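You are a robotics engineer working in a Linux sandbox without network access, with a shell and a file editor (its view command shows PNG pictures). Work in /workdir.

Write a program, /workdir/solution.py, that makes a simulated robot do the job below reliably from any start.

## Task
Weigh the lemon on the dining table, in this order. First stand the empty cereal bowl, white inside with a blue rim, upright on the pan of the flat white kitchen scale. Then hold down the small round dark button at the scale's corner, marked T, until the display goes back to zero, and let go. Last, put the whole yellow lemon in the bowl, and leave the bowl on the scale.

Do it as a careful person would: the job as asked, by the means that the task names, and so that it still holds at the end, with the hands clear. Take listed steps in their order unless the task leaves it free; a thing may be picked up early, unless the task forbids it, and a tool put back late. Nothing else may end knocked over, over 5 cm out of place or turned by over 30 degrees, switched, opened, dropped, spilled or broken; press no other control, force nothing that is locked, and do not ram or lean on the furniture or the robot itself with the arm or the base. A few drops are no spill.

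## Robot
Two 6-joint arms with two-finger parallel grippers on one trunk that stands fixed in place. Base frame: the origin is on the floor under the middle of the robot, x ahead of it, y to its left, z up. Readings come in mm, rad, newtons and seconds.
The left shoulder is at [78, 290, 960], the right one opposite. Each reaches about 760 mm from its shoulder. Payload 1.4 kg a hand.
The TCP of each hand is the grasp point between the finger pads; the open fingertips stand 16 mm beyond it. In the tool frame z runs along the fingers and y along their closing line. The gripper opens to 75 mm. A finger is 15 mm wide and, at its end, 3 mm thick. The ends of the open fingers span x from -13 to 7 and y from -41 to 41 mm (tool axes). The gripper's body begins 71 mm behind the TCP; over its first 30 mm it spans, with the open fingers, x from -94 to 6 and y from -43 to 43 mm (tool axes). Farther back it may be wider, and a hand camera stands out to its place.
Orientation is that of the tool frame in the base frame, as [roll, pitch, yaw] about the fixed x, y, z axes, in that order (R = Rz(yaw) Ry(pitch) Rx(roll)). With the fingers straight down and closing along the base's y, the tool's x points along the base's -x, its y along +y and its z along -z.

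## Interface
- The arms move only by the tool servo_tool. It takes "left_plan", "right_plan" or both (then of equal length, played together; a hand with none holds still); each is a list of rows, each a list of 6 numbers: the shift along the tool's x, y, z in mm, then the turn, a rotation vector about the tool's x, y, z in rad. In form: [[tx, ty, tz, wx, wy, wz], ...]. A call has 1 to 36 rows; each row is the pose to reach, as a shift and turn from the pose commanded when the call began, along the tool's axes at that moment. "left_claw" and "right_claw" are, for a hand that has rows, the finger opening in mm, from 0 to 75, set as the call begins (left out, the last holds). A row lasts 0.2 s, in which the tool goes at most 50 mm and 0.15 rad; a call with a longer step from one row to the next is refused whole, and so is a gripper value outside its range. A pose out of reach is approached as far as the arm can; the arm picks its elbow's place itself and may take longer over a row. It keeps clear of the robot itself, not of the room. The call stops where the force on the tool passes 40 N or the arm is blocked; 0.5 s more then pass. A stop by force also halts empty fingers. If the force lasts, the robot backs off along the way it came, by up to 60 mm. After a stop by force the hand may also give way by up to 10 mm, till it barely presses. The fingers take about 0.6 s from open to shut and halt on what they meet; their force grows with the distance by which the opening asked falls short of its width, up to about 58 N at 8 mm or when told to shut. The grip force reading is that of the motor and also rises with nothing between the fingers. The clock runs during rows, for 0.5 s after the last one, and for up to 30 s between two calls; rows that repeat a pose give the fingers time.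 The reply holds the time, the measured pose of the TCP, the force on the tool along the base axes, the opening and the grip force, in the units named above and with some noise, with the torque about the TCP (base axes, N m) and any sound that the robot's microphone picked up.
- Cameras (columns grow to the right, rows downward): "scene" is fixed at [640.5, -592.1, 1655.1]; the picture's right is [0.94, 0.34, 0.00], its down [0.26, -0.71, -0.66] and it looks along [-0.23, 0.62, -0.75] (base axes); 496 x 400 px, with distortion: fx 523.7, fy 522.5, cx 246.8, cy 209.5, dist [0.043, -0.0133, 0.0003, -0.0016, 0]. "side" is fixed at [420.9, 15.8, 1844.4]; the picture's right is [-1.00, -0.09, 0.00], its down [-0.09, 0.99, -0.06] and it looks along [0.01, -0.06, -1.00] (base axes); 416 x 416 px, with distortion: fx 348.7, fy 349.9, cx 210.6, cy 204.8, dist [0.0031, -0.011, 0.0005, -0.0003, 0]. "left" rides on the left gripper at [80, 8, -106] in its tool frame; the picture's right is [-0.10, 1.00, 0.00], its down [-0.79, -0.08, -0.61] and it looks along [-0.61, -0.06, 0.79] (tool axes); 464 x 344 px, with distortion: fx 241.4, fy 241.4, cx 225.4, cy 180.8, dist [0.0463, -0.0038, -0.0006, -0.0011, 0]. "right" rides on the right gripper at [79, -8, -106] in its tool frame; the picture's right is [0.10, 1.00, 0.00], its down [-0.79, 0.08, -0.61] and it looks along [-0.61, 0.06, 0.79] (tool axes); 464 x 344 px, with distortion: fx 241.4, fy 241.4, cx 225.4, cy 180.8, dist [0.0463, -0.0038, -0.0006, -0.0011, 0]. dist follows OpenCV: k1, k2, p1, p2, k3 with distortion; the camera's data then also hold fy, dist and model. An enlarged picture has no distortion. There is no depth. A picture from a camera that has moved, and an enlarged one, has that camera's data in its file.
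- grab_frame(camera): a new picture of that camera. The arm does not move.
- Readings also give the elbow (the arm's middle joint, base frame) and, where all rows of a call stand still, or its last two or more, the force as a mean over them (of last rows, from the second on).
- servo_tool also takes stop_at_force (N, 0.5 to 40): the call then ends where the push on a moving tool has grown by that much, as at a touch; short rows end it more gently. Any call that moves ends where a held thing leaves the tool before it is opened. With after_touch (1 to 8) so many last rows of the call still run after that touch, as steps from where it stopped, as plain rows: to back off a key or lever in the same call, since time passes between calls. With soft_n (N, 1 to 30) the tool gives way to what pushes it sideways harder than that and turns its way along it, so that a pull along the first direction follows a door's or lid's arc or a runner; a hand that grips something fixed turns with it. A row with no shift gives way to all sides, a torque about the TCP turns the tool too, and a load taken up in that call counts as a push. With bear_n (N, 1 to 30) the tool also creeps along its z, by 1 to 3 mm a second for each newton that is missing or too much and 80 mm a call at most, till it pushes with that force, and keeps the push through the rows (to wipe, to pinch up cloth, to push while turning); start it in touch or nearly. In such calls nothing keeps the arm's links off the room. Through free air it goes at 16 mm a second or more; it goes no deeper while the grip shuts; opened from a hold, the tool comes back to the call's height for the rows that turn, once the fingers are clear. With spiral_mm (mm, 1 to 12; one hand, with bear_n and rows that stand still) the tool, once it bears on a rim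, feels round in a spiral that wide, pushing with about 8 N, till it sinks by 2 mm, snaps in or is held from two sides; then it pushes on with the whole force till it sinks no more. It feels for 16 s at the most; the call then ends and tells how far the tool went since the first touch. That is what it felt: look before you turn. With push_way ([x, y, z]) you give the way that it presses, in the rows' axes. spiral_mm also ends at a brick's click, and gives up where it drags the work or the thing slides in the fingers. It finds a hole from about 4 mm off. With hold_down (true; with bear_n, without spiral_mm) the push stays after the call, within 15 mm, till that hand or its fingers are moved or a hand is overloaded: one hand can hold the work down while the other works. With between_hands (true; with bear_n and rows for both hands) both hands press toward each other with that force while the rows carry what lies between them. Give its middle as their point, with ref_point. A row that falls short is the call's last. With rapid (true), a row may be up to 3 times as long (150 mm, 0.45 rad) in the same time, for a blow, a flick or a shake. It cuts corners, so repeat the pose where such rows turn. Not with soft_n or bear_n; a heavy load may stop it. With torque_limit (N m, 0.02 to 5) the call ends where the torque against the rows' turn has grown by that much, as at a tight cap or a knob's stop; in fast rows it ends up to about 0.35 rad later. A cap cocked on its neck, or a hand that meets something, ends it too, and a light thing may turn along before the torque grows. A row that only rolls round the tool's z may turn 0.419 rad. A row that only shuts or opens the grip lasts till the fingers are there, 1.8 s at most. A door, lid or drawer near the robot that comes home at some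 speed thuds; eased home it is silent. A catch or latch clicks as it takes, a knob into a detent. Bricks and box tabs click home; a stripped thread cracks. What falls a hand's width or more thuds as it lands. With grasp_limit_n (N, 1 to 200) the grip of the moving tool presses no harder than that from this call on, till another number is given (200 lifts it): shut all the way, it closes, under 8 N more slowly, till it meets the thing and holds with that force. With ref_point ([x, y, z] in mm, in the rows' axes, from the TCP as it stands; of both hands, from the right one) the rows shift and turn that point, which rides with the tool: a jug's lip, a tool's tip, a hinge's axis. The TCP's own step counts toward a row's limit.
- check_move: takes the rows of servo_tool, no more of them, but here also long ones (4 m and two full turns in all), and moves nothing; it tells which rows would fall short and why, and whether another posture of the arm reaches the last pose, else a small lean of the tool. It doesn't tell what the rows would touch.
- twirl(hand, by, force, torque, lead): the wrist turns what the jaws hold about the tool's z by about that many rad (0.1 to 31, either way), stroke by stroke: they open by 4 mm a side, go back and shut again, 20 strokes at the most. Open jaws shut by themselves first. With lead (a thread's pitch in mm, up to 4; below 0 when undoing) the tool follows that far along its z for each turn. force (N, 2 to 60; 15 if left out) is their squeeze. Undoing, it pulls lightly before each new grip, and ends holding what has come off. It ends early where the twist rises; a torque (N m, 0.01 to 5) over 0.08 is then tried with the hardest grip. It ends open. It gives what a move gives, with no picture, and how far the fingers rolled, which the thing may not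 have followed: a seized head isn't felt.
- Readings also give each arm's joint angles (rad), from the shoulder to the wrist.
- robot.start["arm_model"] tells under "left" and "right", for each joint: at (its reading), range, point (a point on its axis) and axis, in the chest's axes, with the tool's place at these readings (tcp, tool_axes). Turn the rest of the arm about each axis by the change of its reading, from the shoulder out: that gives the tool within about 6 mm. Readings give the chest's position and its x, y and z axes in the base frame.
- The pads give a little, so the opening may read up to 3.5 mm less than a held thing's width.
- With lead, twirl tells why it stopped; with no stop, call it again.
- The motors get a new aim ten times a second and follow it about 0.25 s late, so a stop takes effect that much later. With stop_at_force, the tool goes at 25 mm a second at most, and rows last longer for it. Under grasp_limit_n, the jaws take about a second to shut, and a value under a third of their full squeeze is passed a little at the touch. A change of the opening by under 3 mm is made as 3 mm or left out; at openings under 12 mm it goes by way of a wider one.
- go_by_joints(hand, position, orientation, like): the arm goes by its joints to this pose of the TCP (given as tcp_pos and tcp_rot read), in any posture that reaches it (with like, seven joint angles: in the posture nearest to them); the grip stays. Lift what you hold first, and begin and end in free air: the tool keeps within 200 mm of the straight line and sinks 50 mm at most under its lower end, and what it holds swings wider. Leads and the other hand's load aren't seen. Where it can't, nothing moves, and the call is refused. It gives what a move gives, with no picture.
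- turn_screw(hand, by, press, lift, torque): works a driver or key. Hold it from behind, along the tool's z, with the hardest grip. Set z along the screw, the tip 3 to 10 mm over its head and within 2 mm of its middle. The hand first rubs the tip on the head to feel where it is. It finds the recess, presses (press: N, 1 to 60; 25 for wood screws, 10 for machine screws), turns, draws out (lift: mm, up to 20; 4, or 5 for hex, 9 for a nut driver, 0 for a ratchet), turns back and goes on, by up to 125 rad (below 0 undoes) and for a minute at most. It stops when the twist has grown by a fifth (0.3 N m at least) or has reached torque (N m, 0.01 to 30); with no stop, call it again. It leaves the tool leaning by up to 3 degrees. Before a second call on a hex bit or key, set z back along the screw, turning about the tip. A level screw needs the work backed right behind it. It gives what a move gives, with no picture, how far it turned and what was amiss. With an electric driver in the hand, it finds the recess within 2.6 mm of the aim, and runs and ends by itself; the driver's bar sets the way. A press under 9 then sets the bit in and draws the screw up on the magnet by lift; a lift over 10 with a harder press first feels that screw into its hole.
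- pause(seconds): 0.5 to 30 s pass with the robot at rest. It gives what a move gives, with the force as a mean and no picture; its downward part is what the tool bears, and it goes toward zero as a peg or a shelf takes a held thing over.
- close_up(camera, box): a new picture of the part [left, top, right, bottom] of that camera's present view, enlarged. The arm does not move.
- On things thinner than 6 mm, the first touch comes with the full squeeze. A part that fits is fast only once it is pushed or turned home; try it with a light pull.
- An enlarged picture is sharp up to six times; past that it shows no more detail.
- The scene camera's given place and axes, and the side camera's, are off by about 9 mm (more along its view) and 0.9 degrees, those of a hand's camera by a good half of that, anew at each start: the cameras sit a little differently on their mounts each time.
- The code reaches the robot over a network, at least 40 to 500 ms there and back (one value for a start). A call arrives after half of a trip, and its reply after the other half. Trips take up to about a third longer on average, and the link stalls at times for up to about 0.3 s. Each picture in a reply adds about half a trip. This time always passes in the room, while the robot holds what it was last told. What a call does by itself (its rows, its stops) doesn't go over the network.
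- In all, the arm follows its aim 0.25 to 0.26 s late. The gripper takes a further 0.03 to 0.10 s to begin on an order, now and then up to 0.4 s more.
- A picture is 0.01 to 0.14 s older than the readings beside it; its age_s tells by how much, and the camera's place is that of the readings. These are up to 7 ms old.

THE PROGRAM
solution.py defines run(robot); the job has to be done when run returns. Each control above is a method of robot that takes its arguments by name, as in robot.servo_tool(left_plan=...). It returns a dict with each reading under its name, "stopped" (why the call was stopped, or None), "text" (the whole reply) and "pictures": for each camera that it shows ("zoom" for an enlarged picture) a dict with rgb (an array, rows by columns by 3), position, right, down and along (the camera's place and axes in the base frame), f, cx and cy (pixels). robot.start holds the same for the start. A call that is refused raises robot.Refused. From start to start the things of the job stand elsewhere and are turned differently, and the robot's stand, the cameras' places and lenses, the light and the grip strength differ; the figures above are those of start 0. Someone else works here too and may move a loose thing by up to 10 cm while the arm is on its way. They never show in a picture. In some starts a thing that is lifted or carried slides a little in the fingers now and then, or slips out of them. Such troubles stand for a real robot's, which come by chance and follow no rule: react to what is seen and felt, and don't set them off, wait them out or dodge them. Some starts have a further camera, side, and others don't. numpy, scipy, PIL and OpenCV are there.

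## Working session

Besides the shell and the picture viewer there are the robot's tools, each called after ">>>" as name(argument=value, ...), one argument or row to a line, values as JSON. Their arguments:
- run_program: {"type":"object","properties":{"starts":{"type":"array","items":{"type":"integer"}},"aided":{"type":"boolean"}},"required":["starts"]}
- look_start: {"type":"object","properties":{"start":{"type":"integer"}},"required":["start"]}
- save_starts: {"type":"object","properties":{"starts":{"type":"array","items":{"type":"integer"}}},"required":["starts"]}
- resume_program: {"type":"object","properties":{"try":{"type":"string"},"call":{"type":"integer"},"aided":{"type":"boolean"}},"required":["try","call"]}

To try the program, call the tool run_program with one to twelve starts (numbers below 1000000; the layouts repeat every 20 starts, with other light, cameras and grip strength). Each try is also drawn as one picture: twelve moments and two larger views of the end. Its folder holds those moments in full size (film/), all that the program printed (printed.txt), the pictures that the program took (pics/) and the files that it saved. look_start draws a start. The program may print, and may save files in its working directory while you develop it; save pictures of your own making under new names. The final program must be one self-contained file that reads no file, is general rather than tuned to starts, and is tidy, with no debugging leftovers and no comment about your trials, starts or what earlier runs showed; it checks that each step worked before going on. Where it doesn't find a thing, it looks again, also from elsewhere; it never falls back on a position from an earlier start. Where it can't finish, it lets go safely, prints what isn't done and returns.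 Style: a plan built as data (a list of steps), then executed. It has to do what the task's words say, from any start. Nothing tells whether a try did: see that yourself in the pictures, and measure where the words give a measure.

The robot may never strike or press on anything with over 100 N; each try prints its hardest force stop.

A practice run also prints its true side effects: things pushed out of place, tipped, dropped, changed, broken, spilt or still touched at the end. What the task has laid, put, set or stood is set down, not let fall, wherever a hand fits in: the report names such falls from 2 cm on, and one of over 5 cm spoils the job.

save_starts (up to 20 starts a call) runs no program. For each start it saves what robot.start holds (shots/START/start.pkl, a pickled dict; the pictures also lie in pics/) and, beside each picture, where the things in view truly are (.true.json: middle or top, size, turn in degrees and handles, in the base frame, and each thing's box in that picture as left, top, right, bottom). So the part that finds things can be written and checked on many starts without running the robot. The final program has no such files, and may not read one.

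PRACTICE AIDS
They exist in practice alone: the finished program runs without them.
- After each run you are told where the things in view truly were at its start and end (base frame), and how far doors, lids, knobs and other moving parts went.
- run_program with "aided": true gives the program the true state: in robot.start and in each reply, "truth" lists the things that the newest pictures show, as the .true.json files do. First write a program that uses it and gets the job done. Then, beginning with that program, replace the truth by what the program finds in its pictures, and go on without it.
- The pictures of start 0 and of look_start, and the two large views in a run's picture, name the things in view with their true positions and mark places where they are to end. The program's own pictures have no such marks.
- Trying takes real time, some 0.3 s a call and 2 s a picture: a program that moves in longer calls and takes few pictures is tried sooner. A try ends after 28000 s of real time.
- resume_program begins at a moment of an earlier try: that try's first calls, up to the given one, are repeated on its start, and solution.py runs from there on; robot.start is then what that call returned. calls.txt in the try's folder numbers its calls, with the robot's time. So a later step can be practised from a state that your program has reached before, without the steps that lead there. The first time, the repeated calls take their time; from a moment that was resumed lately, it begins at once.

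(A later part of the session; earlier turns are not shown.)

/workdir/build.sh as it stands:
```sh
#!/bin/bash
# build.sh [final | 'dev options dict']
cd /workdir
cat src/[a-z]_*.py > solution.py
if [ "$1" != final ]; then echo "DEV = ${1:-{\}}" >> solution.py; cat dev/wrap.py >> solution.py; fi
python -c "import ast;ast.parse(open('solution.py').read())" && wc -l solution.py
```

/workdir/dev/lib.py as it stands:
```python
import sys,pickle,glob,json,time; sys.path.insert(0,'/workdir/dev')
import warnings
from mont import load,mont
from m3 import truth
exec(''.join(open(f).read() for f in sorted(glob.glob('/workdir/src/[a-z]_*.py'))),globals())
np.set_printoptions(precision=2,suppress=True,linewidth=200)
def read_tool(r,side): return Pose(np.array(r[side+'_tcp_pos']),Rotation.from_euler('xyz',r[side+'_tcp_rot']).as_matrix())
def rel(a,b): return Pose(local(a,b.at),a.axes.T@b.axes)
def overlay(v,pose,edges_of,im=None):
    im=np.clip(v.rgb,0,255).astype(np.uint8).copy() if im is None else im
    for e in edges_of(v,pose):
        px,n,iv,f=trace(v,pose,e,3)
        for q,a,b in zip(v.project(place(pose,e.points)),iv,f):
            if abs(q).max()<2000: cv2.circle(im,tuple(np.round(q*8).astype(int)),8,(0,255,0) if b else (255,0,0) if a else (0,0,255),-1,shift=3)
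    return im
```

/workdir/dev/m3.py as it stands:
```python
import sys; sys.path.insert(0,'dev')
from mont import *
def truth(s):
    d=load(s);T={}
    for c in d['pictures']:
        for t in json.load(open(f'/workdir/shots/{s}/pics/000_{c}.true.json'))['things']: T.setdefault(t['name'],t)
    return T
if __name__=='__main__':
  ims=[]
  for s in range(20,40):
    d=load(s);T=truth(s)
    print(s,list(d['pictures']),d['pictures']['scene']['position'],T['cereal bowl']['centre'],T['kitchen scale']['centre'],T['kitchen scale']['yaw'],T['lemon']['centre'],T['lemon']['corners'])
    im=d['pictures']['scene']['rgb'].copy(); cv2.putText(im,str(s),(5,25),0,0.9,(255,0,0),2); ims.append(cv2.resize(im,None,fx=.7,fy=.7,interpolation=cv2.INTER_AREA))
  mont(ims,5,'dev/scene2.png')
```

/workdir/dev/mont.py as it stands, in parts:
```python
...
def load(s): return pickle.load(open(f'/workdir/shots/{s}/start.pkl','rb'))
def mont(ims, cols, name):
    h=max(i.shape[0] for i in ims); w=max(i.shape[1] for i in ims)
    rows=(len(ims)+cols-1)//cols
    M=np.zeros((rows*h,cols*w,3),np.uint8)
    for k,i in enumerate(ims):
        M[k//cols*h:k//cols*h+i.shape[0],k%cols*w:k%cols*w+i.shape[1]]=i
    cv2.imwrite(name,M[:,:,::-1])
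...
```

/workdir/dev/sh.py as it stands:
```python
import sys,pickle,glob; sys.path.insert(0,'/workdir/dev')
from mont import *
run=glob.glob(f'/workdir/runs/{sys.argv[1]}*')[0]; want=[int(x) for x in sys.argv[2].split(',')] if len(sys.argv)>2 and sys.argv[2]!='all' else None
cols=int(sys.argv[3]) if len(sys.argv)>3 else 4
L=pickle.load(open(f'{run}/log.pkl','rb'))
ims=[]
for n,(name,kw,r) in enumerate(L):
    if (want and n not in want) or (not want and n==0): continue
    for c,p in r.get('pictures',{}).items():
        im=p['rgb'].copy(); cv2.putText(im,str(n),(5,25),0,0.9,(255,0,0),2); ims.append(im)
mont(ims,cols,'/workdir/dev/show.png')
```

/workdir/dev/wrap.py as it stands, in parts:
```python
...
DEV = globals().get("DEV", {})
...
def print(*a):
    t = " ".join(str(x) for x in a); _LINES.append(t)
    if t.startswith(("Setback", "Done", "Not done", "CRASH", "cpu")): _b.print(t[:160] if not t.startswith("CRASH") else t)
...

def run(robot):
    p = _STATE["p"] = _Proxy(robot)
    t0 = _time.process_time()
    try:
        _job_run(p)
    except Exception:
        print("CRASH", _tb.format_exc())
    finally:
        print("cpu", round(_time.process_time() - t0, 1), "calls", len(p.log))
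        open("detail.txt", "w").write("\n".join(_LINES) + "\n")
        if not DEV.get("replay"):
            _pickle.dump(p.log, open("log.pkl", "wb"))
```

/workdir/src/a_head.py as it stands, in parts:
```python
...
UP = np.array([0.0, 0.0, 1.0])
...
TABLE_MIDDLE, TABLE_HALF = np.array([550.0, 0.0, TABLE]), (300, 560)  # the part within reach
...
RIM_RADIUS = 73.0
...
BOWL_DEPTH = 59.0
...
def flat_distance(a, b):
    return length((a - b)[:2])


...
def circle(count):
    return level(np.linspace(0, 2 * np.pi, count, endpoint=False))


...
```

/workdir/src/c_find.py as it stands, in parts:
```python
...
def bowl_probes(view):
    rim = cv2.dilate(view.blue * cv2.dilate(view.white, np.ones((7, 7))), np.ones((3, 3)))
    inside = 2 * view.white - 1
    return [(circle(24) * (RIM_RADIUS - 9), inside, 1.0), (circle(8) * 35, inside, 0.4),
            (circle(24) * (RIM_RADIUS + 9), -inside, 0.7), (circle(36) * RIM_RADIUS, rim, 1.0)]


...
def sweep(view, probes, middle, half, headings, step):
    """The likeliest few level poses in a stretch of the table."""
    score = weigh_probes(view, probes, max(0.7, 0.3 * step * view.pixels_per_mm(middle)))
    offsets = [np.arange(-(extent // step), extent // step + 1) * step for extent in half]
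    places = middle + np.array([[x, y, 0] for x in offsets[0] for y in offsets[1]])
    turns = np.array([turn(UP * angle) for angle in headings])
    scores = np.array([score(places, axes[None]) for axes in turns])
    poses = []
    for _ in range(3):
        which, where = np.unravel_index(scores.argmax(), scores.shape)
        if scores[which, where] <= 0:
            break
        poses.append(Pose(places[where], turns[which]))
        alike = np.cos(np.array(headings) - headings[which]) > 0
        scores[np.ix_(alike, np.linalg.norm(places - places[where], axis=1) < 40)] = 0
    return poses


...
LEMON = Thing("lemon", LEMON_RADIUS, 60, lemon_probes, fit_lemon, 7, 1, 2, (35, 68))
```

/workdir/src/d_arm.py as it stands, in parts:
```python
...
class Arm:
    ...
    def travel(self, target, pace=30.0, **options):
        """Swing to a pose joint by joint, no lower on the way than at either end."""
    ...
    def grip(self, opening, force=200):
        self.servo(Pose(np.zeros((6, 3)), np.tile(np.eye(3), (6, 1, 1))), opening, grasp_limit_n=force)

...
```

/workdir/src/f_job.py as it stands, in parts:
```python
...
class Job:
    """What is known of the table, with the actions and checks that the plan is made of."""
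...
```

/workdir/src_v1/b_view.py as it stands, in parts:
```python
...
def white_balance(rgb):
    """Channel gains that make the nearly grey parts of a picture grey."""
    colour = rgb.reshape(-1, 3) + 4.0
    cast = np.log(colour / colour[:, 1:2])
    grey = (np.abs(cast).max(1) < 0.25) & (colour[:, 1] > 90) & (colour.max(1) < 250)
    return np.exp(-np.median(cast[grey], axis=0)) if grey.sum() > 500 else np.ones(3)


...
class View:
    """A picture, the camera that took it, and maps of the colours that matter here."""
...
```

```bash
cd /workdir/dev; ls ../runs/013_start101/film; cat > audit.py <<'E'
import sys,glob,re,pickle,numpy as np
for run in sorted(glob.glob(f'/workdir/runs/{sys.argv[1]}*')):
    t=open(run+'/detail.txt').read()
    F=np.array([[float(x) for x in m.split()] for m in re.findall(r' F\[([^\]]*)\]',t)])
    print(run[14:],'reach',t.count('out of reach'),'Fmax',np.abs(F).max(0),'disp',re.findall(r'display: (\w+)',t),'none',re.findall(r'seek: (\w+) None',t),'clicks',t.count('click'),'thud',t.count('thud'),'steps',len(re.findall('^== ',t,re.M)),'trueups',t.count('true_up'), 'uncal',t.count('False'))
E
python audit.py 012; python audit.py 013; sed -n '1,/== touch/p' ../runs/013_start101/detail.txt | cut -c1-170
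```

```text
00_0s.png
01_5s.png
02_8s.png
03_28s.png
04_41s.png
05_53s.png
06_66s.png
07_79s.png
08_91s.png
09_111s.png
10_124s.png
11_132s.png
012_start60 reach 0 Fmax [8.7 6.7 8.2] disp ['weight', 'weight', 'zero'] none [] clicks 1 thud 0 steps 11 trueups 5 uncal 0
012_start61 reach 0 Fmax [7.1 5.1 9.6] disp ['weight', 'weight', 'zero'] none [] clicks 1 thud 0 steps 11 trueups 5 uncal 0
012_start63 reach 0 Fmax [10.4  9.4  8.1] disp ['weight', 'weight', 'zero'] none [] clicks 1 thud 0 steps 11 trueups 5 uncal 0
012_start64 reach 0 Fmax [11.   6.   8.8] disp ['weight', 'weight', 'zero'] none [] clicks 1 thud 0 steps 11 trueups 5 uncal 0
012_start65 reach 1 Fmax [13.  10.1 12.6] disp ['weight', 'weight', 'zero'] none [] clicks 1 thud 0 steps 13 trueups 6 uncal 0
012_start66 reach 0 Fmax [14.1  7.7  7.6] disp ['weight', 'weight', 'zero'] none [] clicks 1 thud 0 steps 11 trueups 5 uncal 0
012_start68 reach 0 Fmax [13.8  8.8  8.2] disp ['weight', 'weight', 'zero'] none [] clicks 1 thud 0 steps 11 trueups 5 uncal 0
012_start69 reach 0 Fmax [12.  11.4  7. ] disp ['weight', 'weight', 'zero'] none [] clicks 1 thud 0 steps 11 trueups 5 uncal 0
012_start71 reach 0 Fmax [12.1  6.8  7.6] disp ['weight', 'weight', 'zero'] none [] clicks 1 thud 0 steps 11 trueups 5 uncal 0
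012_start72 reach 0 Fmax [10.5  6.8 11.1] disp ['weight', 'weight', 'zero'] none ['bowl'] clicks 1 thud 0 steps 13 trueups 5 uncal 0
012_start74 reach 0 Fmax [9.3 5.3 9.1] disp ['weight', 'weight', 'zero'] none [] clicks 1 thud 0 steps 11 trueups 5 uncal 0
012_start76 reach 0 Fmax [8.1 4.9 7.6] disp ['weight', 'weight', 'zero'] none [] clicks 1 thud 0 steps 11 trueups 5 uncal 0
013_start100 reach 0 Fmax [12.6  7.9  9.4] disp ['weight', 'weight', 'zero'] none [] clicks 1 thud 0 steps 11 trueups 5 uncal 0
013_start101 reach 0 Fmax [8.5 5.6 9.1] disp ['weight', 'weight', 'zero'] none [] clicks 1 thud 0 steps 11 trueups 5 uncal 0
013_start102 reach 0 Fmax [10.   6.9  7. ] disp ['weight', 'weight', 'zero'] none [] clicks 1 thud 0 steps 11 trueups 6 uncal 1
013_start103 reach 0 Fmax [11.6  7.8  8.6] disp ['weight', 'weight', 'zero'] none [] clicks 1 thud 0 steps 11 trueups 5 uncal 0
013_start104 reach 0 Fmax [12.4  5.4  7.8] disp ['weight', 'weight', 'zero'] none [] clicks 1 thud 0 steps 11 trueups 5 uncal 0
013_start105 reach 1 Fmax [16.1  9.3 12.1] disp ['weight', 'weight', 'zero'] none [] clicks 1 thud 0 steps 13 trueups 6 uncal 0
013_start106 reach 0 Fmax [13.6  7.5  9. ] disp ['weight', 'weight', 'zero'] none [] clicks 1 thud 0 steps 11 trueups 5 uncal 0
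013_start107 reach 0 Fmax [6.5 6.  8.6] disp ['weight', 'weight', 'zero'] none [] clicks 1 thud 0 steps 11 trueups 5 uncal 0
013_start108 reach 0 Fmax [13.5  9.4  8.4] disp ['weight', 'weight', 'zero'] none [] clicks 1 thud 0 steps 11 trueups 5 uncal 0
013_start109 reach 0 Fmax [13.   6.6  8.2] disp ['weight', 'weight', 'zero'] none [] clicks 1 thud 0 steps 11 trueups 5 uncal 0
013_start110 reach 0 Fmax [8.8 7.3 9.3] disp ['weight', 'weight', 'zero'] none [] clicks 1 thud 0 steps 11 trueups 5 uncal 0
013_start111 reach 0 Fmax [11.5  8.4  8. ] disp ['weight', 'weight', 'zero'] none [] clicks 1 thud 0 steps 11 trueups 5 uncal 0
== survey
   1 t3 l n12 d274 w16 -> [288.9 349.1 965.3] F[ 4.9 -0.2  2. ] gap 75.0 {'left_claw': 75.0}  
   2 t5 r n7 d173 w16 -> [ 291.2 -349.6  965.1] F[ 2.4 -0.7  1.6] gap 75.0 {'right_claw': 75.0}  
   3 grab_frame {'camera': 'scene'}
   4 close_up {'camera': 'scene', 'box': [184, 222, 349, 388]}
 find: scale [526.6   0.9 766.3] tilt 0.6 
   5 grab_frame {'camera': 'side'}
   6 close_up {'camera': 'side', 'box': [235, 179, 396, 340]}
   7 grab_frame {'camera': 'scene'}
   8 close_up {'camera': 'scene', 'box': [209, 265, 330, 386]}
   9 close_up {'camera': 'scene', 'box': [224, 233, 337, 346]}
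   10 close_up {'camera': 'scene', 'box': [0, 170, 69, 268]}
   11 grab_frame {'camera': 'side'}
   12 close_up {'camera': 'side', 'box': [102, 276, 223, 398]}
 find: bowl [ 440.7 -297.1  808.5] tilt 0.8 
   13 grab_frame {'camera': 'scene'}
   14 close_up {'camera': 'scene', 'box': [310, 240, 373, 303]}
 find: lemon [415.8 120.3 776.7] tilt 0.0 
== take_bowl
   15 t13 r n17 d363 w47 -> [448.5 -31.4 904.6] F[-4.7 -4.3 -1.3] gap 75.0 {'right_claw': 75.0}  
   16 grab_frame {'camera': 'right'}
 seek: scale [548.8  18.5 764.1] tilt 0.9 
 true_up: right skew [-0.3 -0.9 -3.7] offset [-27.4 -10.1   2.6] mount [ 5.1 -2.  -1.2] True
   17 t17 r n12 d276 w61 -> [ 373.2 -294.7  877.9] F[ 3.2  1.6 -0.5] gap 43.9 {'right_claw': 44.0}  
   18 grab_frame {'camera': 'right'}
 seek: bowl [ 438.9 -294.4  809.4] tilt 1.2 
   19 t19 r n6 d52 w2 -> [ 388.1 -290.8  832.2] F[ 0.4 -0.9  2.9] gap 43.9   
   20 grab_frame {'camera': 'right'}
 seek: bowl [ 488.4 -216.4  810.7] tilt 0.8 
   21 t21 r n4 d54 w0 -> [ 366.4 -291.4  874.9] F[ 0.8 -0.6 -1.6] gap 43.9   
   22 t23 r n4 d82 w11 -> [ 420.8 -233.   887.8] F[-3.6 -1.  -0.6] gap 43.9 {'right_claw': 44.0}  
   23 t24 r n2 d11 w1 -> [ 420.8 -232.5  878.2] F[-1.7 -1.  -0.5] gap 43.9   
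   24 grab_frame {'camera': 'right'}
 seek: bowl [ 492.7 -213.1  809.5] tilt 0.8 
   25 t26 r n6 d55 w1 -> [ 441.3 -224.2  829. ] F[-2.6 -0.6  0.9] gap 43.9   
   26 grab_frame {'camera': 'right'}
 seek: bowl [ 493.3 -214.1  808.7] tilt 1.4 
   27 t27 r n2 d9 w1 -> [ 448.  -224.1  822.7] F[-0.7  1.2  1.7] gap 43.9   
   28 t28 r n2 d5 w1 -> [ 444.7 -225.9  819.6] F[-0.1  0.4  1.5] gap 43.9   
   29 t30 r n5 d27 w0 -> [ 450.4 -226.8  791. ] F[-2.2 -0.7  1.6] gap 43.9 {'stop_at_force': 30}  
   30 t31 r n2 d6 w1 -> [ 455.  -224.6  794.3] F[-3.4 -1.6  0.8] gap 43.9   
   31 t33 r n7 d0 w0 -> [ 455.5 -224.4  794.3] F[-2.5 -0.4  1.7] gap 3.8 {'grasp_limit_n': 58.0, 'right_claw': 0.0}  
== stand_bowl_on_pan
   32 t35 r n5 d23 w4 -> [ 456.5 -224.4  794.9] F[-1.5 -0.8 -1.2] gap 3.8   
   33 t36 r n4 d36 w0 -> [ 453.2 -225.9  821.6] F[-5.2 -0.5 -3.6] gap 3.8   
   34 t37 r n2 d9 w1 -> [ 455.9 -223.5  829.9] F[ 3.5  0.2 -6. ] gap 3.8   
   35 grab_frame {'camera': 'right'}
 check_hold: in tool [ -9.5 -64.7   9.6] [ 489.5 -211.7  845.7] tilt 3.3
   36 t41 r n15 d212 w13 -> [520.9 -23.2 842.4] F[-6.5 -5.3 -3.1] gap 3.8   
   37 grab_frame {'camera': 'right'}
 check_hold: in tool [ -9.2 -64.2   9. ] [548.3   0.3 857.5] tilt 1.2
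   38 grab_frame {'camera': 'right'}
 seek: scale [527.2   4.9 767.6] tilt 1.5 
 true_up: right skew [-1.   0.4 -3.6] offset [-26.1 -13.3   4.1] mount [ 5.1 -2.  -1.2] True
   39 t42 r n4 d22 w0 -> [516.5 -19.2 824.7] F[ 0.9  0.  -1.8] gap 3.8   
   40 t44 r n2 d3 w0 -> [516.1 -19.7 822.4] F[-0.2 -1.4 -1.4] gap 3.8   
   41 t45 r n4 d12 w0 -> [518.3 -17.4 814.6] F[-1.  -0.8  0.4] gap 3.8   
   42 t46 r n3 d5 w1 -> [520.2 -16.8 813.8] F[5.  3.5 1.9] gap 3.8   
   43 t47 r n3 d6 w2 -> [520.4 -17.7 813.6] F[-4.1 -2.9  0.1] gap 3.8   
   44 t49 r n5 d23 w4 -> [518.8 -16.3 813.5] F[4.3 4.2 1.7] gap 3.8   
   45 t51 r n7 d0 w0 -> [510.7 -21.8 807.8] F[1.8 0.2 1.1] gap 43.6 {'grasp_limit_n': 200, 'right_claw': 44.0}  
   46 t53 r n8 d85 w0 -> [484.5 -38.8 872.4] F[ 1.5 -1.  -2.2] gap 43.6   
   47 grab_frame {'camera': 'right'}
 seek: bowl [547.8   4.3 828.3] tilt 0.4 
== touch_button
```

```bash
cd /workdir/dev; python sh.py 013_start101 7,8,9,10,11,12 3
```

```text
(no output)
```

View /workdir/dev/show.png

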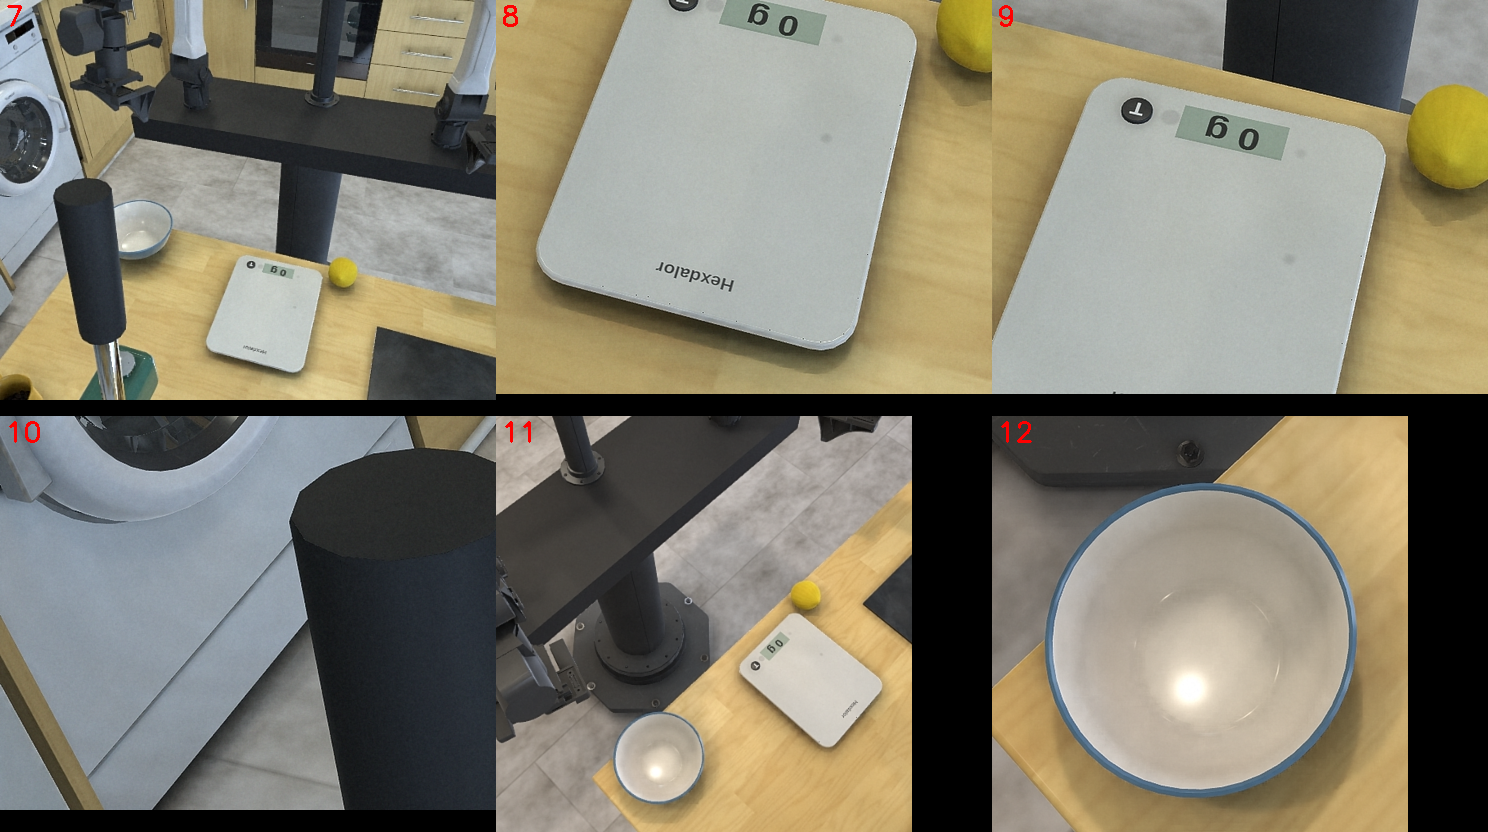

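```bash
cd /workdir/dev; cat > t_other.py <<'E'
from lib import *
for s in range(20):
    T=truth(s)
    sc=np.array(T['kitchen scale']['centre'])
    print(s,'scale',sc[:2],'bowl',T['cereal bowl']['centre'][:2],'lemon',T['lemon']['centre'][:2])
    for k,t in T.items():
        if k.startswith(('kitchen','cereal','lemon')): continue
        c=t.get('centre') or t.get('top')
        if c and c[0]<1000 and c[0]>300 and abs(c[1])<700 and c[2]>700: print('     ',k,c,t.get('size'),t.get('corners') and np.array(t['corners']).round().tolist())
E
python t_other.py | cut -c1-200 | head -120
```

```text
0 scale [600.  60.] bowl [533.0, -182.0] lemon [515.0, 315.0]
1 scale [550.  10.] bowl [462.0, -287.0] lemon [440.0, 130.0]
2 scale [550.  60.] bowl [614.0, -172.0] lemon [435.0, 233.0]
3 scale [600. 110.] bowl [536.0, -165.0] lemon [547.0, 274.0]
4 scale [550.  10.] bowl [558.0, -227.0] lemon [540.0, 152.0]
5 scale [600. 110.] bowl [591.0, -145.0] lemon [484.0, 315.0]
6 scale [600.  10.] bowl [559.0, -202.0] lemon [489.0, 138.0]
7 scale [500.  10.] bowl [580.0, -311.0] lemon [382.0, 177.0]
8 scale [600.  60.] bowl [670.0, -156.0] lemon [514.0, 337.0]
9 scale [500. 110.] bowl [524.0, -225.0] lemon [535.0, 264.0]
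10 scale [550. 110.] bowl [602.0, -147.0] lemon [462.0, 277.0]
11 scale [600.  60.] bowl [647.0, -144.0] lemon [622.0, 189.0]
12 scale [600.  60.] bowl [549.0, -162.0] lemon [518.0, 249.0]
13 scale [550.  60.] bowl [527.0, -169.0] lemon [447.0, 187.0]
14 scale [600.  10.] bowl [528.0, -212.0] lemon [505.0, 223.0]
15 scale [550.  60.] bowl [472.0, -274.0] lemon [461.0, 316.0]
16 scale [550.  60.] bowl [633.0, -125.0] lemon [486.0, 187.0]
17 scale [550.  60.] bowl [573.0, -144.0] lemon [481.0, 218.0]
18 scale [550.  10.] bowl [600.0, -202.0] lemon [461.0, 287.0]
19 scale [500.  60.] bowl [593.0, -250.0] lemon [388.0, 193.0]
```

```bash
cd /workdir/dev; python - <<'E'
from lib import *
print(json.dumps(json.load(open('/workdir/shots/3/pics/000_side.true.json')))[:1500])
ims=[]
for s in range(20):
    d=load(s); im=d['pictures']['side']['rgb'].copy(); cv2.putText(im,str(s),(5,25),0,0.9,(255,0,0),2); ims.append(cv2.resize(im,None,fx=.85,fy=.85,interpolation=cv2.INTER_AREA))
mont(ims,5,'/workdir/dev/show.png')
E
```

```text
{"time_s": 0.0, "things": [{"name": "cereal bowl", "centre": [536.0, -165.0, 781.0], "size": [150.0, 150.0, 61.0], "yaw": -43.0, "tilt": 0, "foot_top_z": [750.0, 811.0], "box": [202, 158, 251, 203]}, {"name": "kitchen scale pan", "top": [618.0, 110.0, 768.0], "size": [146.0, 140.0], "yaw": -90.0}, {"name": "kitchen scale tare button", "centre": [514.0, 55.0, 769.0], "handles": [[514.0, 55.0, 771.0]], "moves": "slides", "axis": [0.0, 0.0, -1.0], "now": -0.0, "shut_open": [0.0, 2.0], "box": [157, 204, 163, 210]}, {"name": "lemon", "centre": [547.0, 274.0, 777.0], "corners": [[540.0, 244.0, 791.0], [573.0, 280.0, 774.0], [541.0, 302.0, 777.0], [521.0, 269.0, 772.0]], "top_z": 804.0, "box": [79, 204, 99, 222]}, {"name": "kitchen scale", "centre": [600.0, 110.0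, 759.0], "size": [170.0, 220.0, 18.0], "yaw": -90.0, "tilt": 0, "foot_top_z": [750.0, 768.0], "box": [108, 152, 171, 224]}]}
```

View /workdir/dev/show.png

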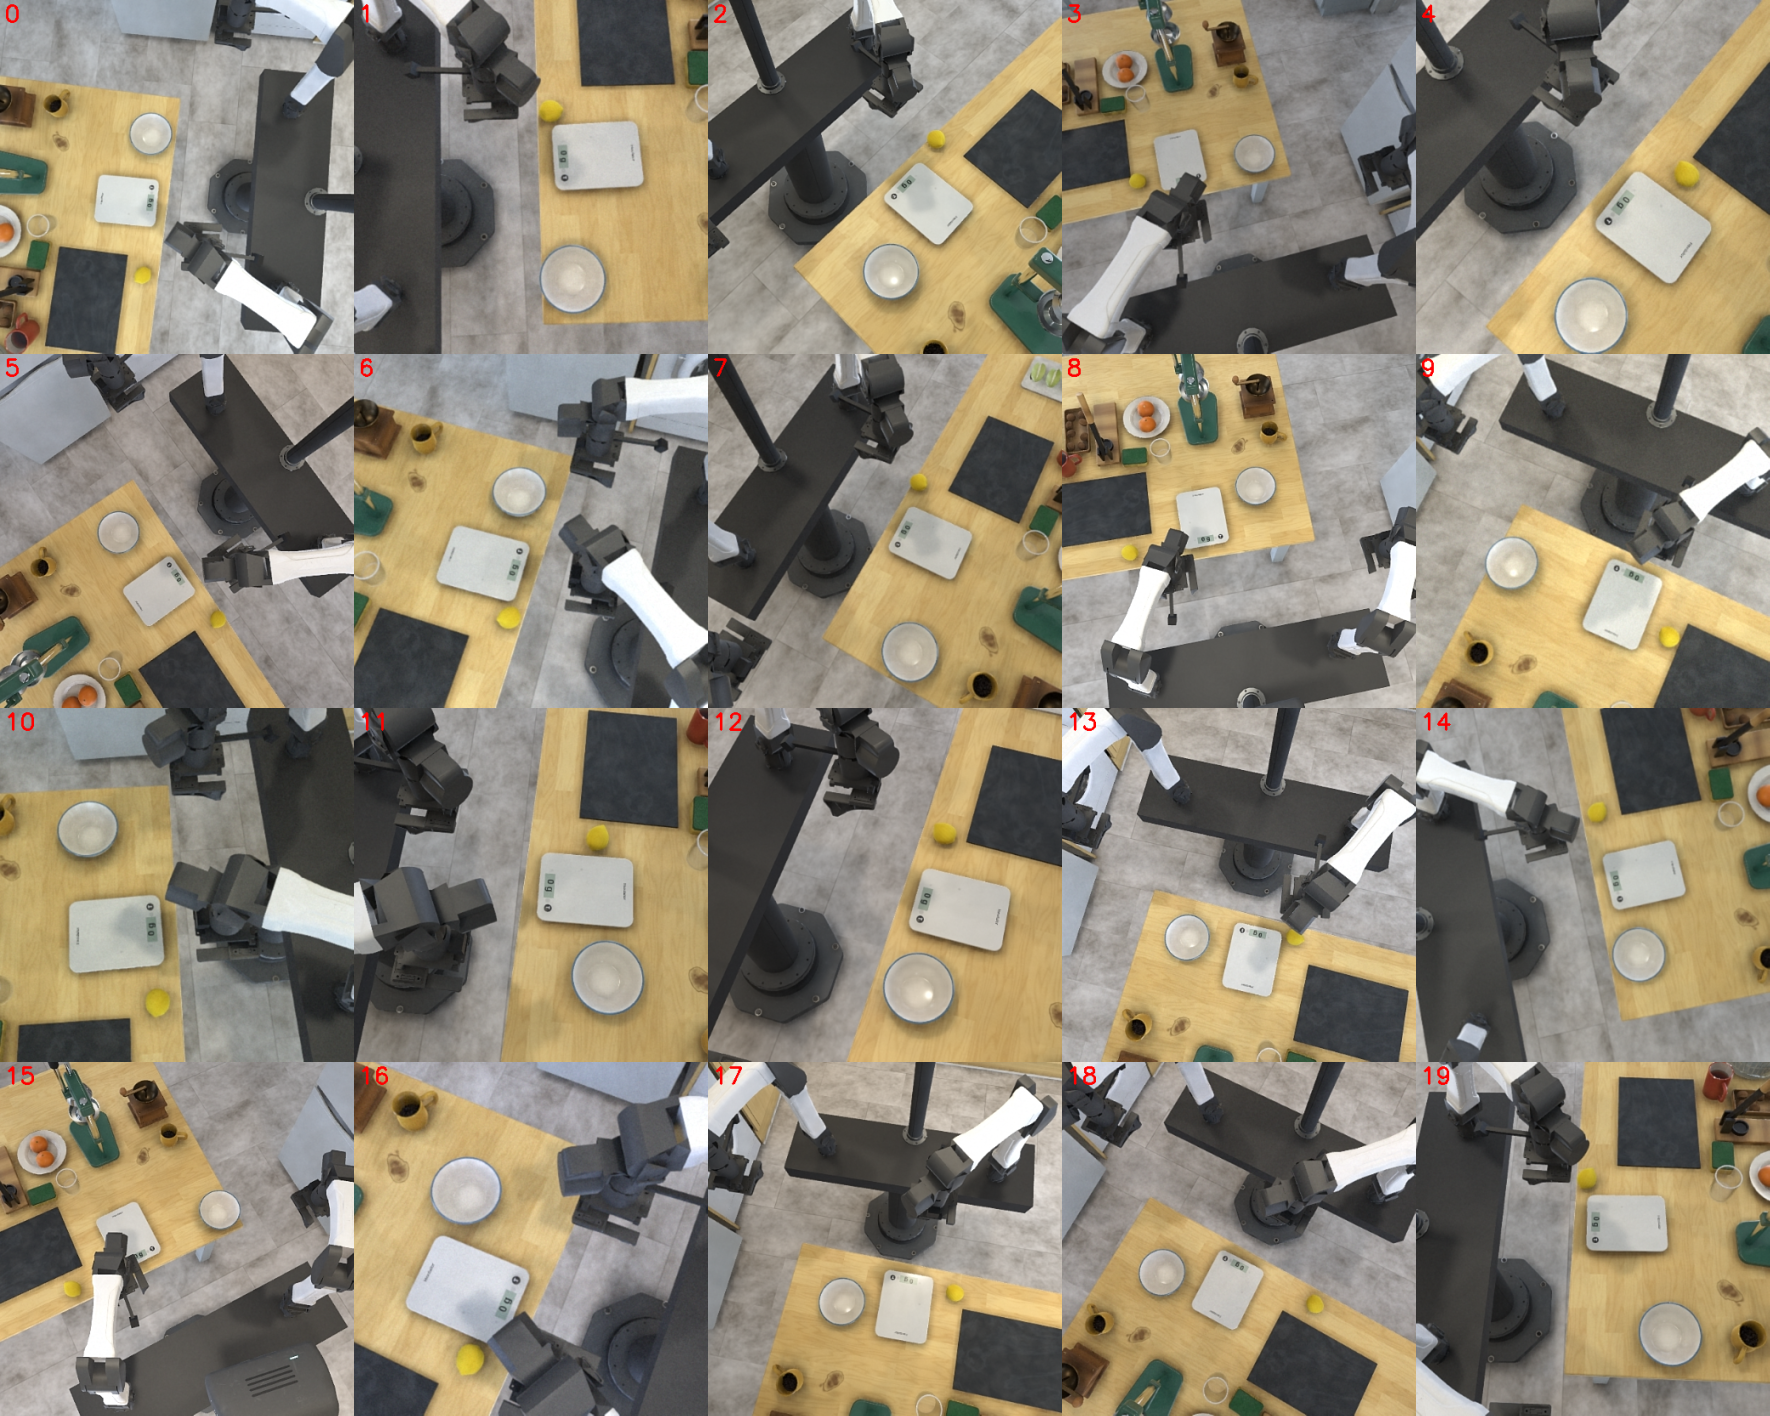

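```bash
cd /workdir/dev; cat > t_rank.py <<'E'
from lib import *
import re
items=[]
for s in range(40):
    d=load(s);T=truth(s)
    for c in ('scene','side'): items.append((f'{s}{c}',d['pictures'][c],np.array(T['cereal bowl']['centre'])))
lay={s:np.array(truth(s)['cereal bowl']['centre']) for s in range(20)}
for run in sorted(glob.glob('/workdir/runs/01[1-9]_*')):
    s=int(run.split('start')[1]); L=pickle.load(open(run+'/log.pkl','rb'))
    seen=set()
    for n,(name,kw,r) in enumerate(L[:9]):
        if name=='grab_frame' and kw['camera'] in('scene','side') and kw['camera'] not in seen:
            seen.add(kw['camera']); items.append((f'r{s}{kw["camera"]}',r['pictures'][kw['camera']],lay[s%20]))
def variant(w,out,dil):
    def probes(view):
        rim = cv2.dilate(view.blue * cv2.dilate(view.white, np.ones((7, 7))), np.ones((dil, dil)))
        inside = 2 * view.white - 1
        return [(circle(24) * (RIM_RADIUS - 9), inside, 1.0), (circle(8) * 35, inside, 0.4),
            (circle(24) * (RIM_RADIUS + 9), -inside, out), (circle(36) * RIM_RADIUS, rim, w)]
    return probes
for v in ((1,.7,3),(2,.7,3),(3,.7,3),(3,.4,3),(5,.7,3)):
    bad=[]
    for name,pic,c in items:
        view=View(pic,white_balance(pic['rgb']))
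        g=sweep(view,variant(*v)(view),TABLE_MIDDLE+UP*BOWL_DEPTH,TABLE_HALF,[0.],7)
        rank=[i for i,p in enumerate(g) if flat_distance(p.at,c)<55]
        if not rank or rank[0]: bad.append((name,rank[:1]))
    print(v,len(items),bad)
E
python t_rank.py
```

```text
(1, 0.7, 3) 140 [('r101scene', [])]
(2, 0.7, 3) 140 [('13scene', [1])]
(3, 0.7, 3) 140 [('13scene', [1]), ('r44side', [1]), ('r50side', [])]
(3, 0.4, 3) 140 [('6side', [1]), ('10side', []), ('12scene', []), ('13scene', []), ('25side', []), ('28scene', [1]), ('38side', [1]), ('r44side', []), ('r50side', []), ('r103side', [2]), ('r105side', []), ('r108side', [])]
(5, 0.7, 3) 140 [('10side', [2]), ('12scene', []), ('13scene', []), ('25side', []), ('38side', [2]), ('r44side', []), ('r50side', []), ('r103side', []), ('r105side', [2]), ('r108side', []), ('r109side', [1])]
```

```bash
cd /workdir; python - <<'E'
def sub(f,a,b):
    s=open(f).read(); assert s.count(a)==1,(f,a,s.count(a)); open(f,'w').write(s.replace(a,b))
sub('src/c_find.py',"(circle(36) * RIM_RADIUS, rim, 1.0)]","(circle(36) * RIM_RADIUS, rim, 1.8)]")
sub('src/c_find.py',"""    poses = []
    for _ in range(3):""","""    poses = []
    for _ in range(4):""")
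sub('dev/wrap.py','''def run(robot):
''','''_search = search
def search(eye, thing, *a):
    if isinstance(eye, RoomCamera) and thing.name in DEV.get("blind", ()): return None
    return _search(eye, thing, *a)

_carry = Job.carry
def _carry2(job, target):
    if job.hold.thing is LEMON and DEV.get("drop") is not None and len(job.hold.way) == DEV["drop"]:
        DEV["drop"] = None
        job.arm.travel(target, pace=16, opening=75); job.arm.grip(0, 16); job.hold.way.append(target)
    else: _carry(job, target)
Job.carry = _carry2

def run(robot):
''')
E
./build.sh "{'noside':1,'blind':['scale','bowl','lemon']}"
```

```text
1519 solution.py
```

>>> run_program(
  starts=[81,87,88,95],
  aided=true,
)

```text
start 81: the program ran to its end; ended at 165 s after 107 calls; force stops 0; side effects: none; picture: runs/014_start81/film.png
truly, at the start (base frame, mm): cereal bowl middle [462.0, -287.0, 781.0], turned 173.0 degrees; kitchen scale pan top [568.0, 10.0, 768.0], turned -90.0 degrees; kitchen scale tare button middle [464.0, -45.0, 769.0], slid to -0.0 (shut 0.0, open 2.0); lemon middle [440.0, 130.0, 777.0]; kitchen scale middle [550.0, 10.0, 759.0], turned -90.0 degrees
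truly, at the end (base frame, mm): cereal bowl middle [570.0, 11.0, 799.0], turned -163.0 degrees; kitchen scale pan top [568.0, 10.0, 768.0], turned -90.0 degrees; kitchen scale tare button middle [464.0, -45.0, 769.0], slid to -0.0 (shut 0.0, open 2.0); lemon middle [584.0, 8.0, 802.0]; slate mat middle [657.0, 376.0, 753.0], turned 178.0 degrees
truly, parts that move: kitchen scale tare button slides from 0 (shut) to 2 (open) mm: -0 at the start, -0 to 2 on the way, -0 at the end
Done: the lemon is being weighed in the bowl.
cpu 7.9 calls 108

start 87: the program ran to its end; ended at 166 s after 96 calls; force stops 0; side effects: none; picture: runs/014_start87/film.png
truly, at the start (base frame, mm): cereal bowl middle [580.0, -311.0, 781.0], turned -79.0 degrees; kitchen scale pan top [518.0, 10.0, 768.0], turned -90.0 degrees; kitchen scale tare button middle [414.0, -45.0, 769.0], slid to -0.0 (shut 0.0, open 2.0); lemon middle [382.0, 177.0, 777.0]; kitchen scale middle [500.0, 10.0, 759.0], turned -90.0 degrees
truly, at the end (base frame, mm): cereal bowl middle [512.0, 10.0, 799.0], turned -49.0 degrees; kitchen scale pan top [518.0, 10.0, 768.0], turned -90.0 degrees; kitchen scale tare button middle [414.0, -45.0, 769.0], slid to -0.0 (shut 0.0, open 2.0); lemon middle [526.0, -5.0, 802.0]; slate mat middle [607.0, 376.0, 753.0], turned 178.0 degrees
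truly, parts that move: kitchen scale tare button slides from 0 (shut) to 2 (open) mm: -0 at the start, -0 to 2 on the way, -0 at the end; nut cracker lever turns from -65 (shut) to 6 (open) degrees: -65 at the start, -65 to -65 on the way, -65 at the end
Done: the lemon is being weighed in the bowl.
cpu 7.0 calls 97

start 88: the program ran to its end; ended at 178 s after 104 calls; force stops 0; side effects: none; picture: runs/014_start88/film.png
truly, at the start (base frame, mm): cereal bowl middle [670.0, -156.0, 781.0], turned 160.0 degrees; kitchen scale pan top [618.0, 60.0, 768.0], turned -90.0 degrees; kitchen scale tare button middle [514.0, 5.0, 769.0], slid to -0.0 (shut 0.0, open 2.0); lemon middle [514.0, 337.0, 777.0]; kitchen scale middle [600.0, 60.0, 759.0], turned -90.0 degrees
truly, at the end (base frame, mm): cereal bowl middle [607.0, 56.0, 799.0], turned 162.0 degrees; kitchen scale pan top [618.0, 60.0, 768.0], turned -90.0 degrees; kitchen scale tare button middle [514.0, 5.0, 769.0], slid to -0.0 (shut 0.0, open 2.0); lemon middle [611.0, 63.0, 802.0]
truly, parts that move: kitchen scale tare button slides from 0 (shut) to 2 (open) mm: -0 at the start, -0 to 2 on the way, -0 at the end; hand coffee mill crank turns from 0 (shut) to 360 (open) degrees: -0 at the start, -0 to -0 on the way, -0 at the end
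Done: the lemon is being weighed in the bowl.
cpu 5.3 calls 105

start 95: the program ran to its end; ended at 159 s after 108 calls; force stops 0; side effects: none; picture: runs/014_start95/film.png
truly, at the start (base frame, mm): cereal bowl middle [472.0, -274.0, 781.0], turned 0.0 degrees; kitchen scale pan top [568.0, 60.0, 768.0], turned -90.0 degrees; kitchen scale tare button middle [464.0, 5.0, 769.0], slid to -0.0 (shut 0.0, open 2.0); lemon middle [461.0, 316.0, 777.0]; kitchen scale middle [550.0, 60.0, 759.0], turned -90.0 degrees
truly, at the end (base frame, mm): cereal bowl middle [566.0, 57.0, 799.0], turned 34.0 degrees; kitchen scale pan top [568.0, 60.0, 768.0], turned -90.0 degrees; kitchen scale tare button middle [464.0, 5.0, 769.0], slid to -0.0 (shut 0.0, open 2.0); lemon middle [572.0, 52.0, 802.0]; slate mat middle [657.0, 426.0, 753.0], turned 178.0 degrees; kitchen scale middle [550.0, 60.0, 759.0], turned -90.0 degrees
truly, parts that move: kitchen scale tare button slides from 0 (shut) to 2 (open) mm: -0 at the start, -0 to 2 on the way, -0 at the end
Done: the lemon is being weighed in the bowl.
cpu 6.8 calls 109
```

```bash
cd /workdir; ./build.sh "{'drop':2}"
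```

```text
1519 solution.py
```

>>> run_program(
  starts=[82,84,86,91],
  aided=true,
)

```text
start 82: the program ran to its end; ended at 166 s after 106 calls; force stops 0; side effects: none; picture: runs/015_start82/film.png
truly, at the start (base frame, mm): cereal bowl middle [614.0, -172.0, 781.0], turned 75.0 degrees; kitchen scale pan top [568.0, 60.0, 768.0], turned -90.0 degrees; kitchen scale tare button middle [464.0, 5.0, 769.0], slid to -0.0 (shut 0.0, open 2.0); lemon middle [434.0, 233.0, 777.0]; kitchen scale middle [550.0, 60.0, 759.0], turned -90.0 degrees
truly, at the end (base frame, mm): cereal bowl middle [567.0, 61.0, 799.0], turned 103.0 degrees; kitchen scale pan top [568.0, 60.0, 768.0], turned -90.0 degrees; kitchen scale tare button middle [464.0, 5.0, 769.0], slid to -0.0 (shut 0.0, open 2.0); lemon middle [575.0, 54.0, 802.0]; slate mat middle [657.0, 426.0, 753.0], turned 178.0 degrees; kitchen scale middle [550.0, 60.0, 759.0], turned -90.0 degrees
truly, parts that move: kitchen scale tare button slides from 0 (shut) to 2 (open) mm: -0 at the start, -0 to 2 on the way, -0 at the end
Setback in 'put the lemon in the bowl': the lemon has slipped out
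Done: the lemon is being weighed in the bowl.
cpu 6.8 calls 107

start 84: the program ran to its end; ended at 162 s after 109 calls; force stops 0; side effects: none; picture: runs/015_start84/film.png
truly, at the start (base frame, mm): cereal bowl middle [558.0, -227.0, 781.0], turned -93.0 degrees; kitchen scale pan top [568.0, 10.0, 768.0], turned -90.0 degrees; kitchen scale tare button middle [464.0, -45.0, 769.0], slid to -0.0 (shut 0.0, open 2.0); lemon middle [540.0, 152.0, 777.0]; kitchen scale middle [550.0, 10.0, 759.0], turned -90.0 degrees
truly, at the end (base frame, mm): cereal bowl middle [568.0, 14.0, 799.0], turned -77.0 degrees; kitchen scale pan top [568.0, 10.0, 768.0], turned -90.0 degrees; kitchen scale tare button middle [464.0, -45.0, 769.0], slid to -0.0 (shut 0.0, open 2.0); lemon middle [578.0, 15.0, 802.0]; slate mat middle [657.0, 376.0, 753.0], turned 178.0 degrees
truly, parts that move: kitchen scale tare button slides from 0 (shut) to 2 (open) mm: -0 at the start, -0 to 2 on the way, -0 at the end; nut cracker lever turns from -65 (shut) to 6 (open) degrees: -65 at the start, -65 to -65 on the way, -65 at the end
Setback in 'put the lemon in the bowl': the lemon has slipped out
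Done: the lemon is being weighed in the bowl.
cpu 6.4 calls 110

start 86: the program ran to its end; ended at 167 s after 104 calls; force stops 0; side effects: none; picture: runs/015_start86/film.png
truly, at the start (base frame, mm): cereal bowl middle [559.0, -202.0, 781.0], turned 115.0 degrees; kitchen scale pan top [618.0, 10.0, 768.0], turned -90.0 degrees; kitchen scale tare button middle [514.0, -45.0, 769.0], slid to -0.0 (shut 0.0, open 2.0); lemon middle [489.0, 138.0, 777.0]; kitchen scale middle [600.0, 10.0, 759.0], turned -90.0 degrees
truly, at the end (base frame, mm): cereal bowl middle [616.0, 12.0, 799.0], turned 146.0 degrees; kitchen scale pan top [618.0, 10.0, 768.0], turned -90.0 degrees; kitchen scale tare button middle [514.0, -45.0, 769.0], slid to -0.0 (shut 0.0, open 2.0); lemon middle [618.0, 7.0, 802.0]
truly, parts that move: kitchen scale tare button slides from 0 (shut) to 2 (open) mm: -0 at the start, -0 to 2 on the way, -0 at the end
Setback in 'put the lemon in the bowl': the lemon has slipped out
Done: the lemon is being weighed in the bowl.
cpu 6.5 calls 105

start 91: the program ran to its end; ended at 196 s after 107 calls; force stops 0; side effects: none; picture: runs/015_start91/film.png
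truly, at the start (base frame, mm): cereal bowl middle [647.0, -144.0, 781.0], turned -153.0 degrees; kitchen scale pan top [618.0, 60.0, 768.0], turned -90.0 degrees; kitchen scale tare button middle [514.0, 5.0, 769.0], slid to -0.0 (shut 0.0, open 2.0); lemon middle [622.0, 189.0, 777.0]; kitchen scale middle [600.0, 60.0, 759.0], turned -90.0 degrees
truly, at the end (base frame, mm): cereal bowl middle [615.0, 64.0, 799.0], turned -123.0 degrees; kitchen scale pan top [618.0, 60.0, 768.0], turned -90.0 degrees; kitchen scale tare button middle [514.0, 5.0, 769.0], slid to -0.0 (shut 0.0, open 2.0); lemon middle [621.0, 57.0, 802.0]
truly, parts that move: kitchen scale tare button slides from 0 (shut) to 2 (open) mm: -0 at the start, -0 to 2 on the way, -0 at the end; nut cracker lever turns from -65 (shut) to 6 (open) degrees: -65 at the start, -65 to -65 on the way, -65 at the end
Setback in 'put the lemon in the bowl': the lemon has slipped out
Done: the lemon is being weighed in the bowl.
cpu 7.0 calls 108
```

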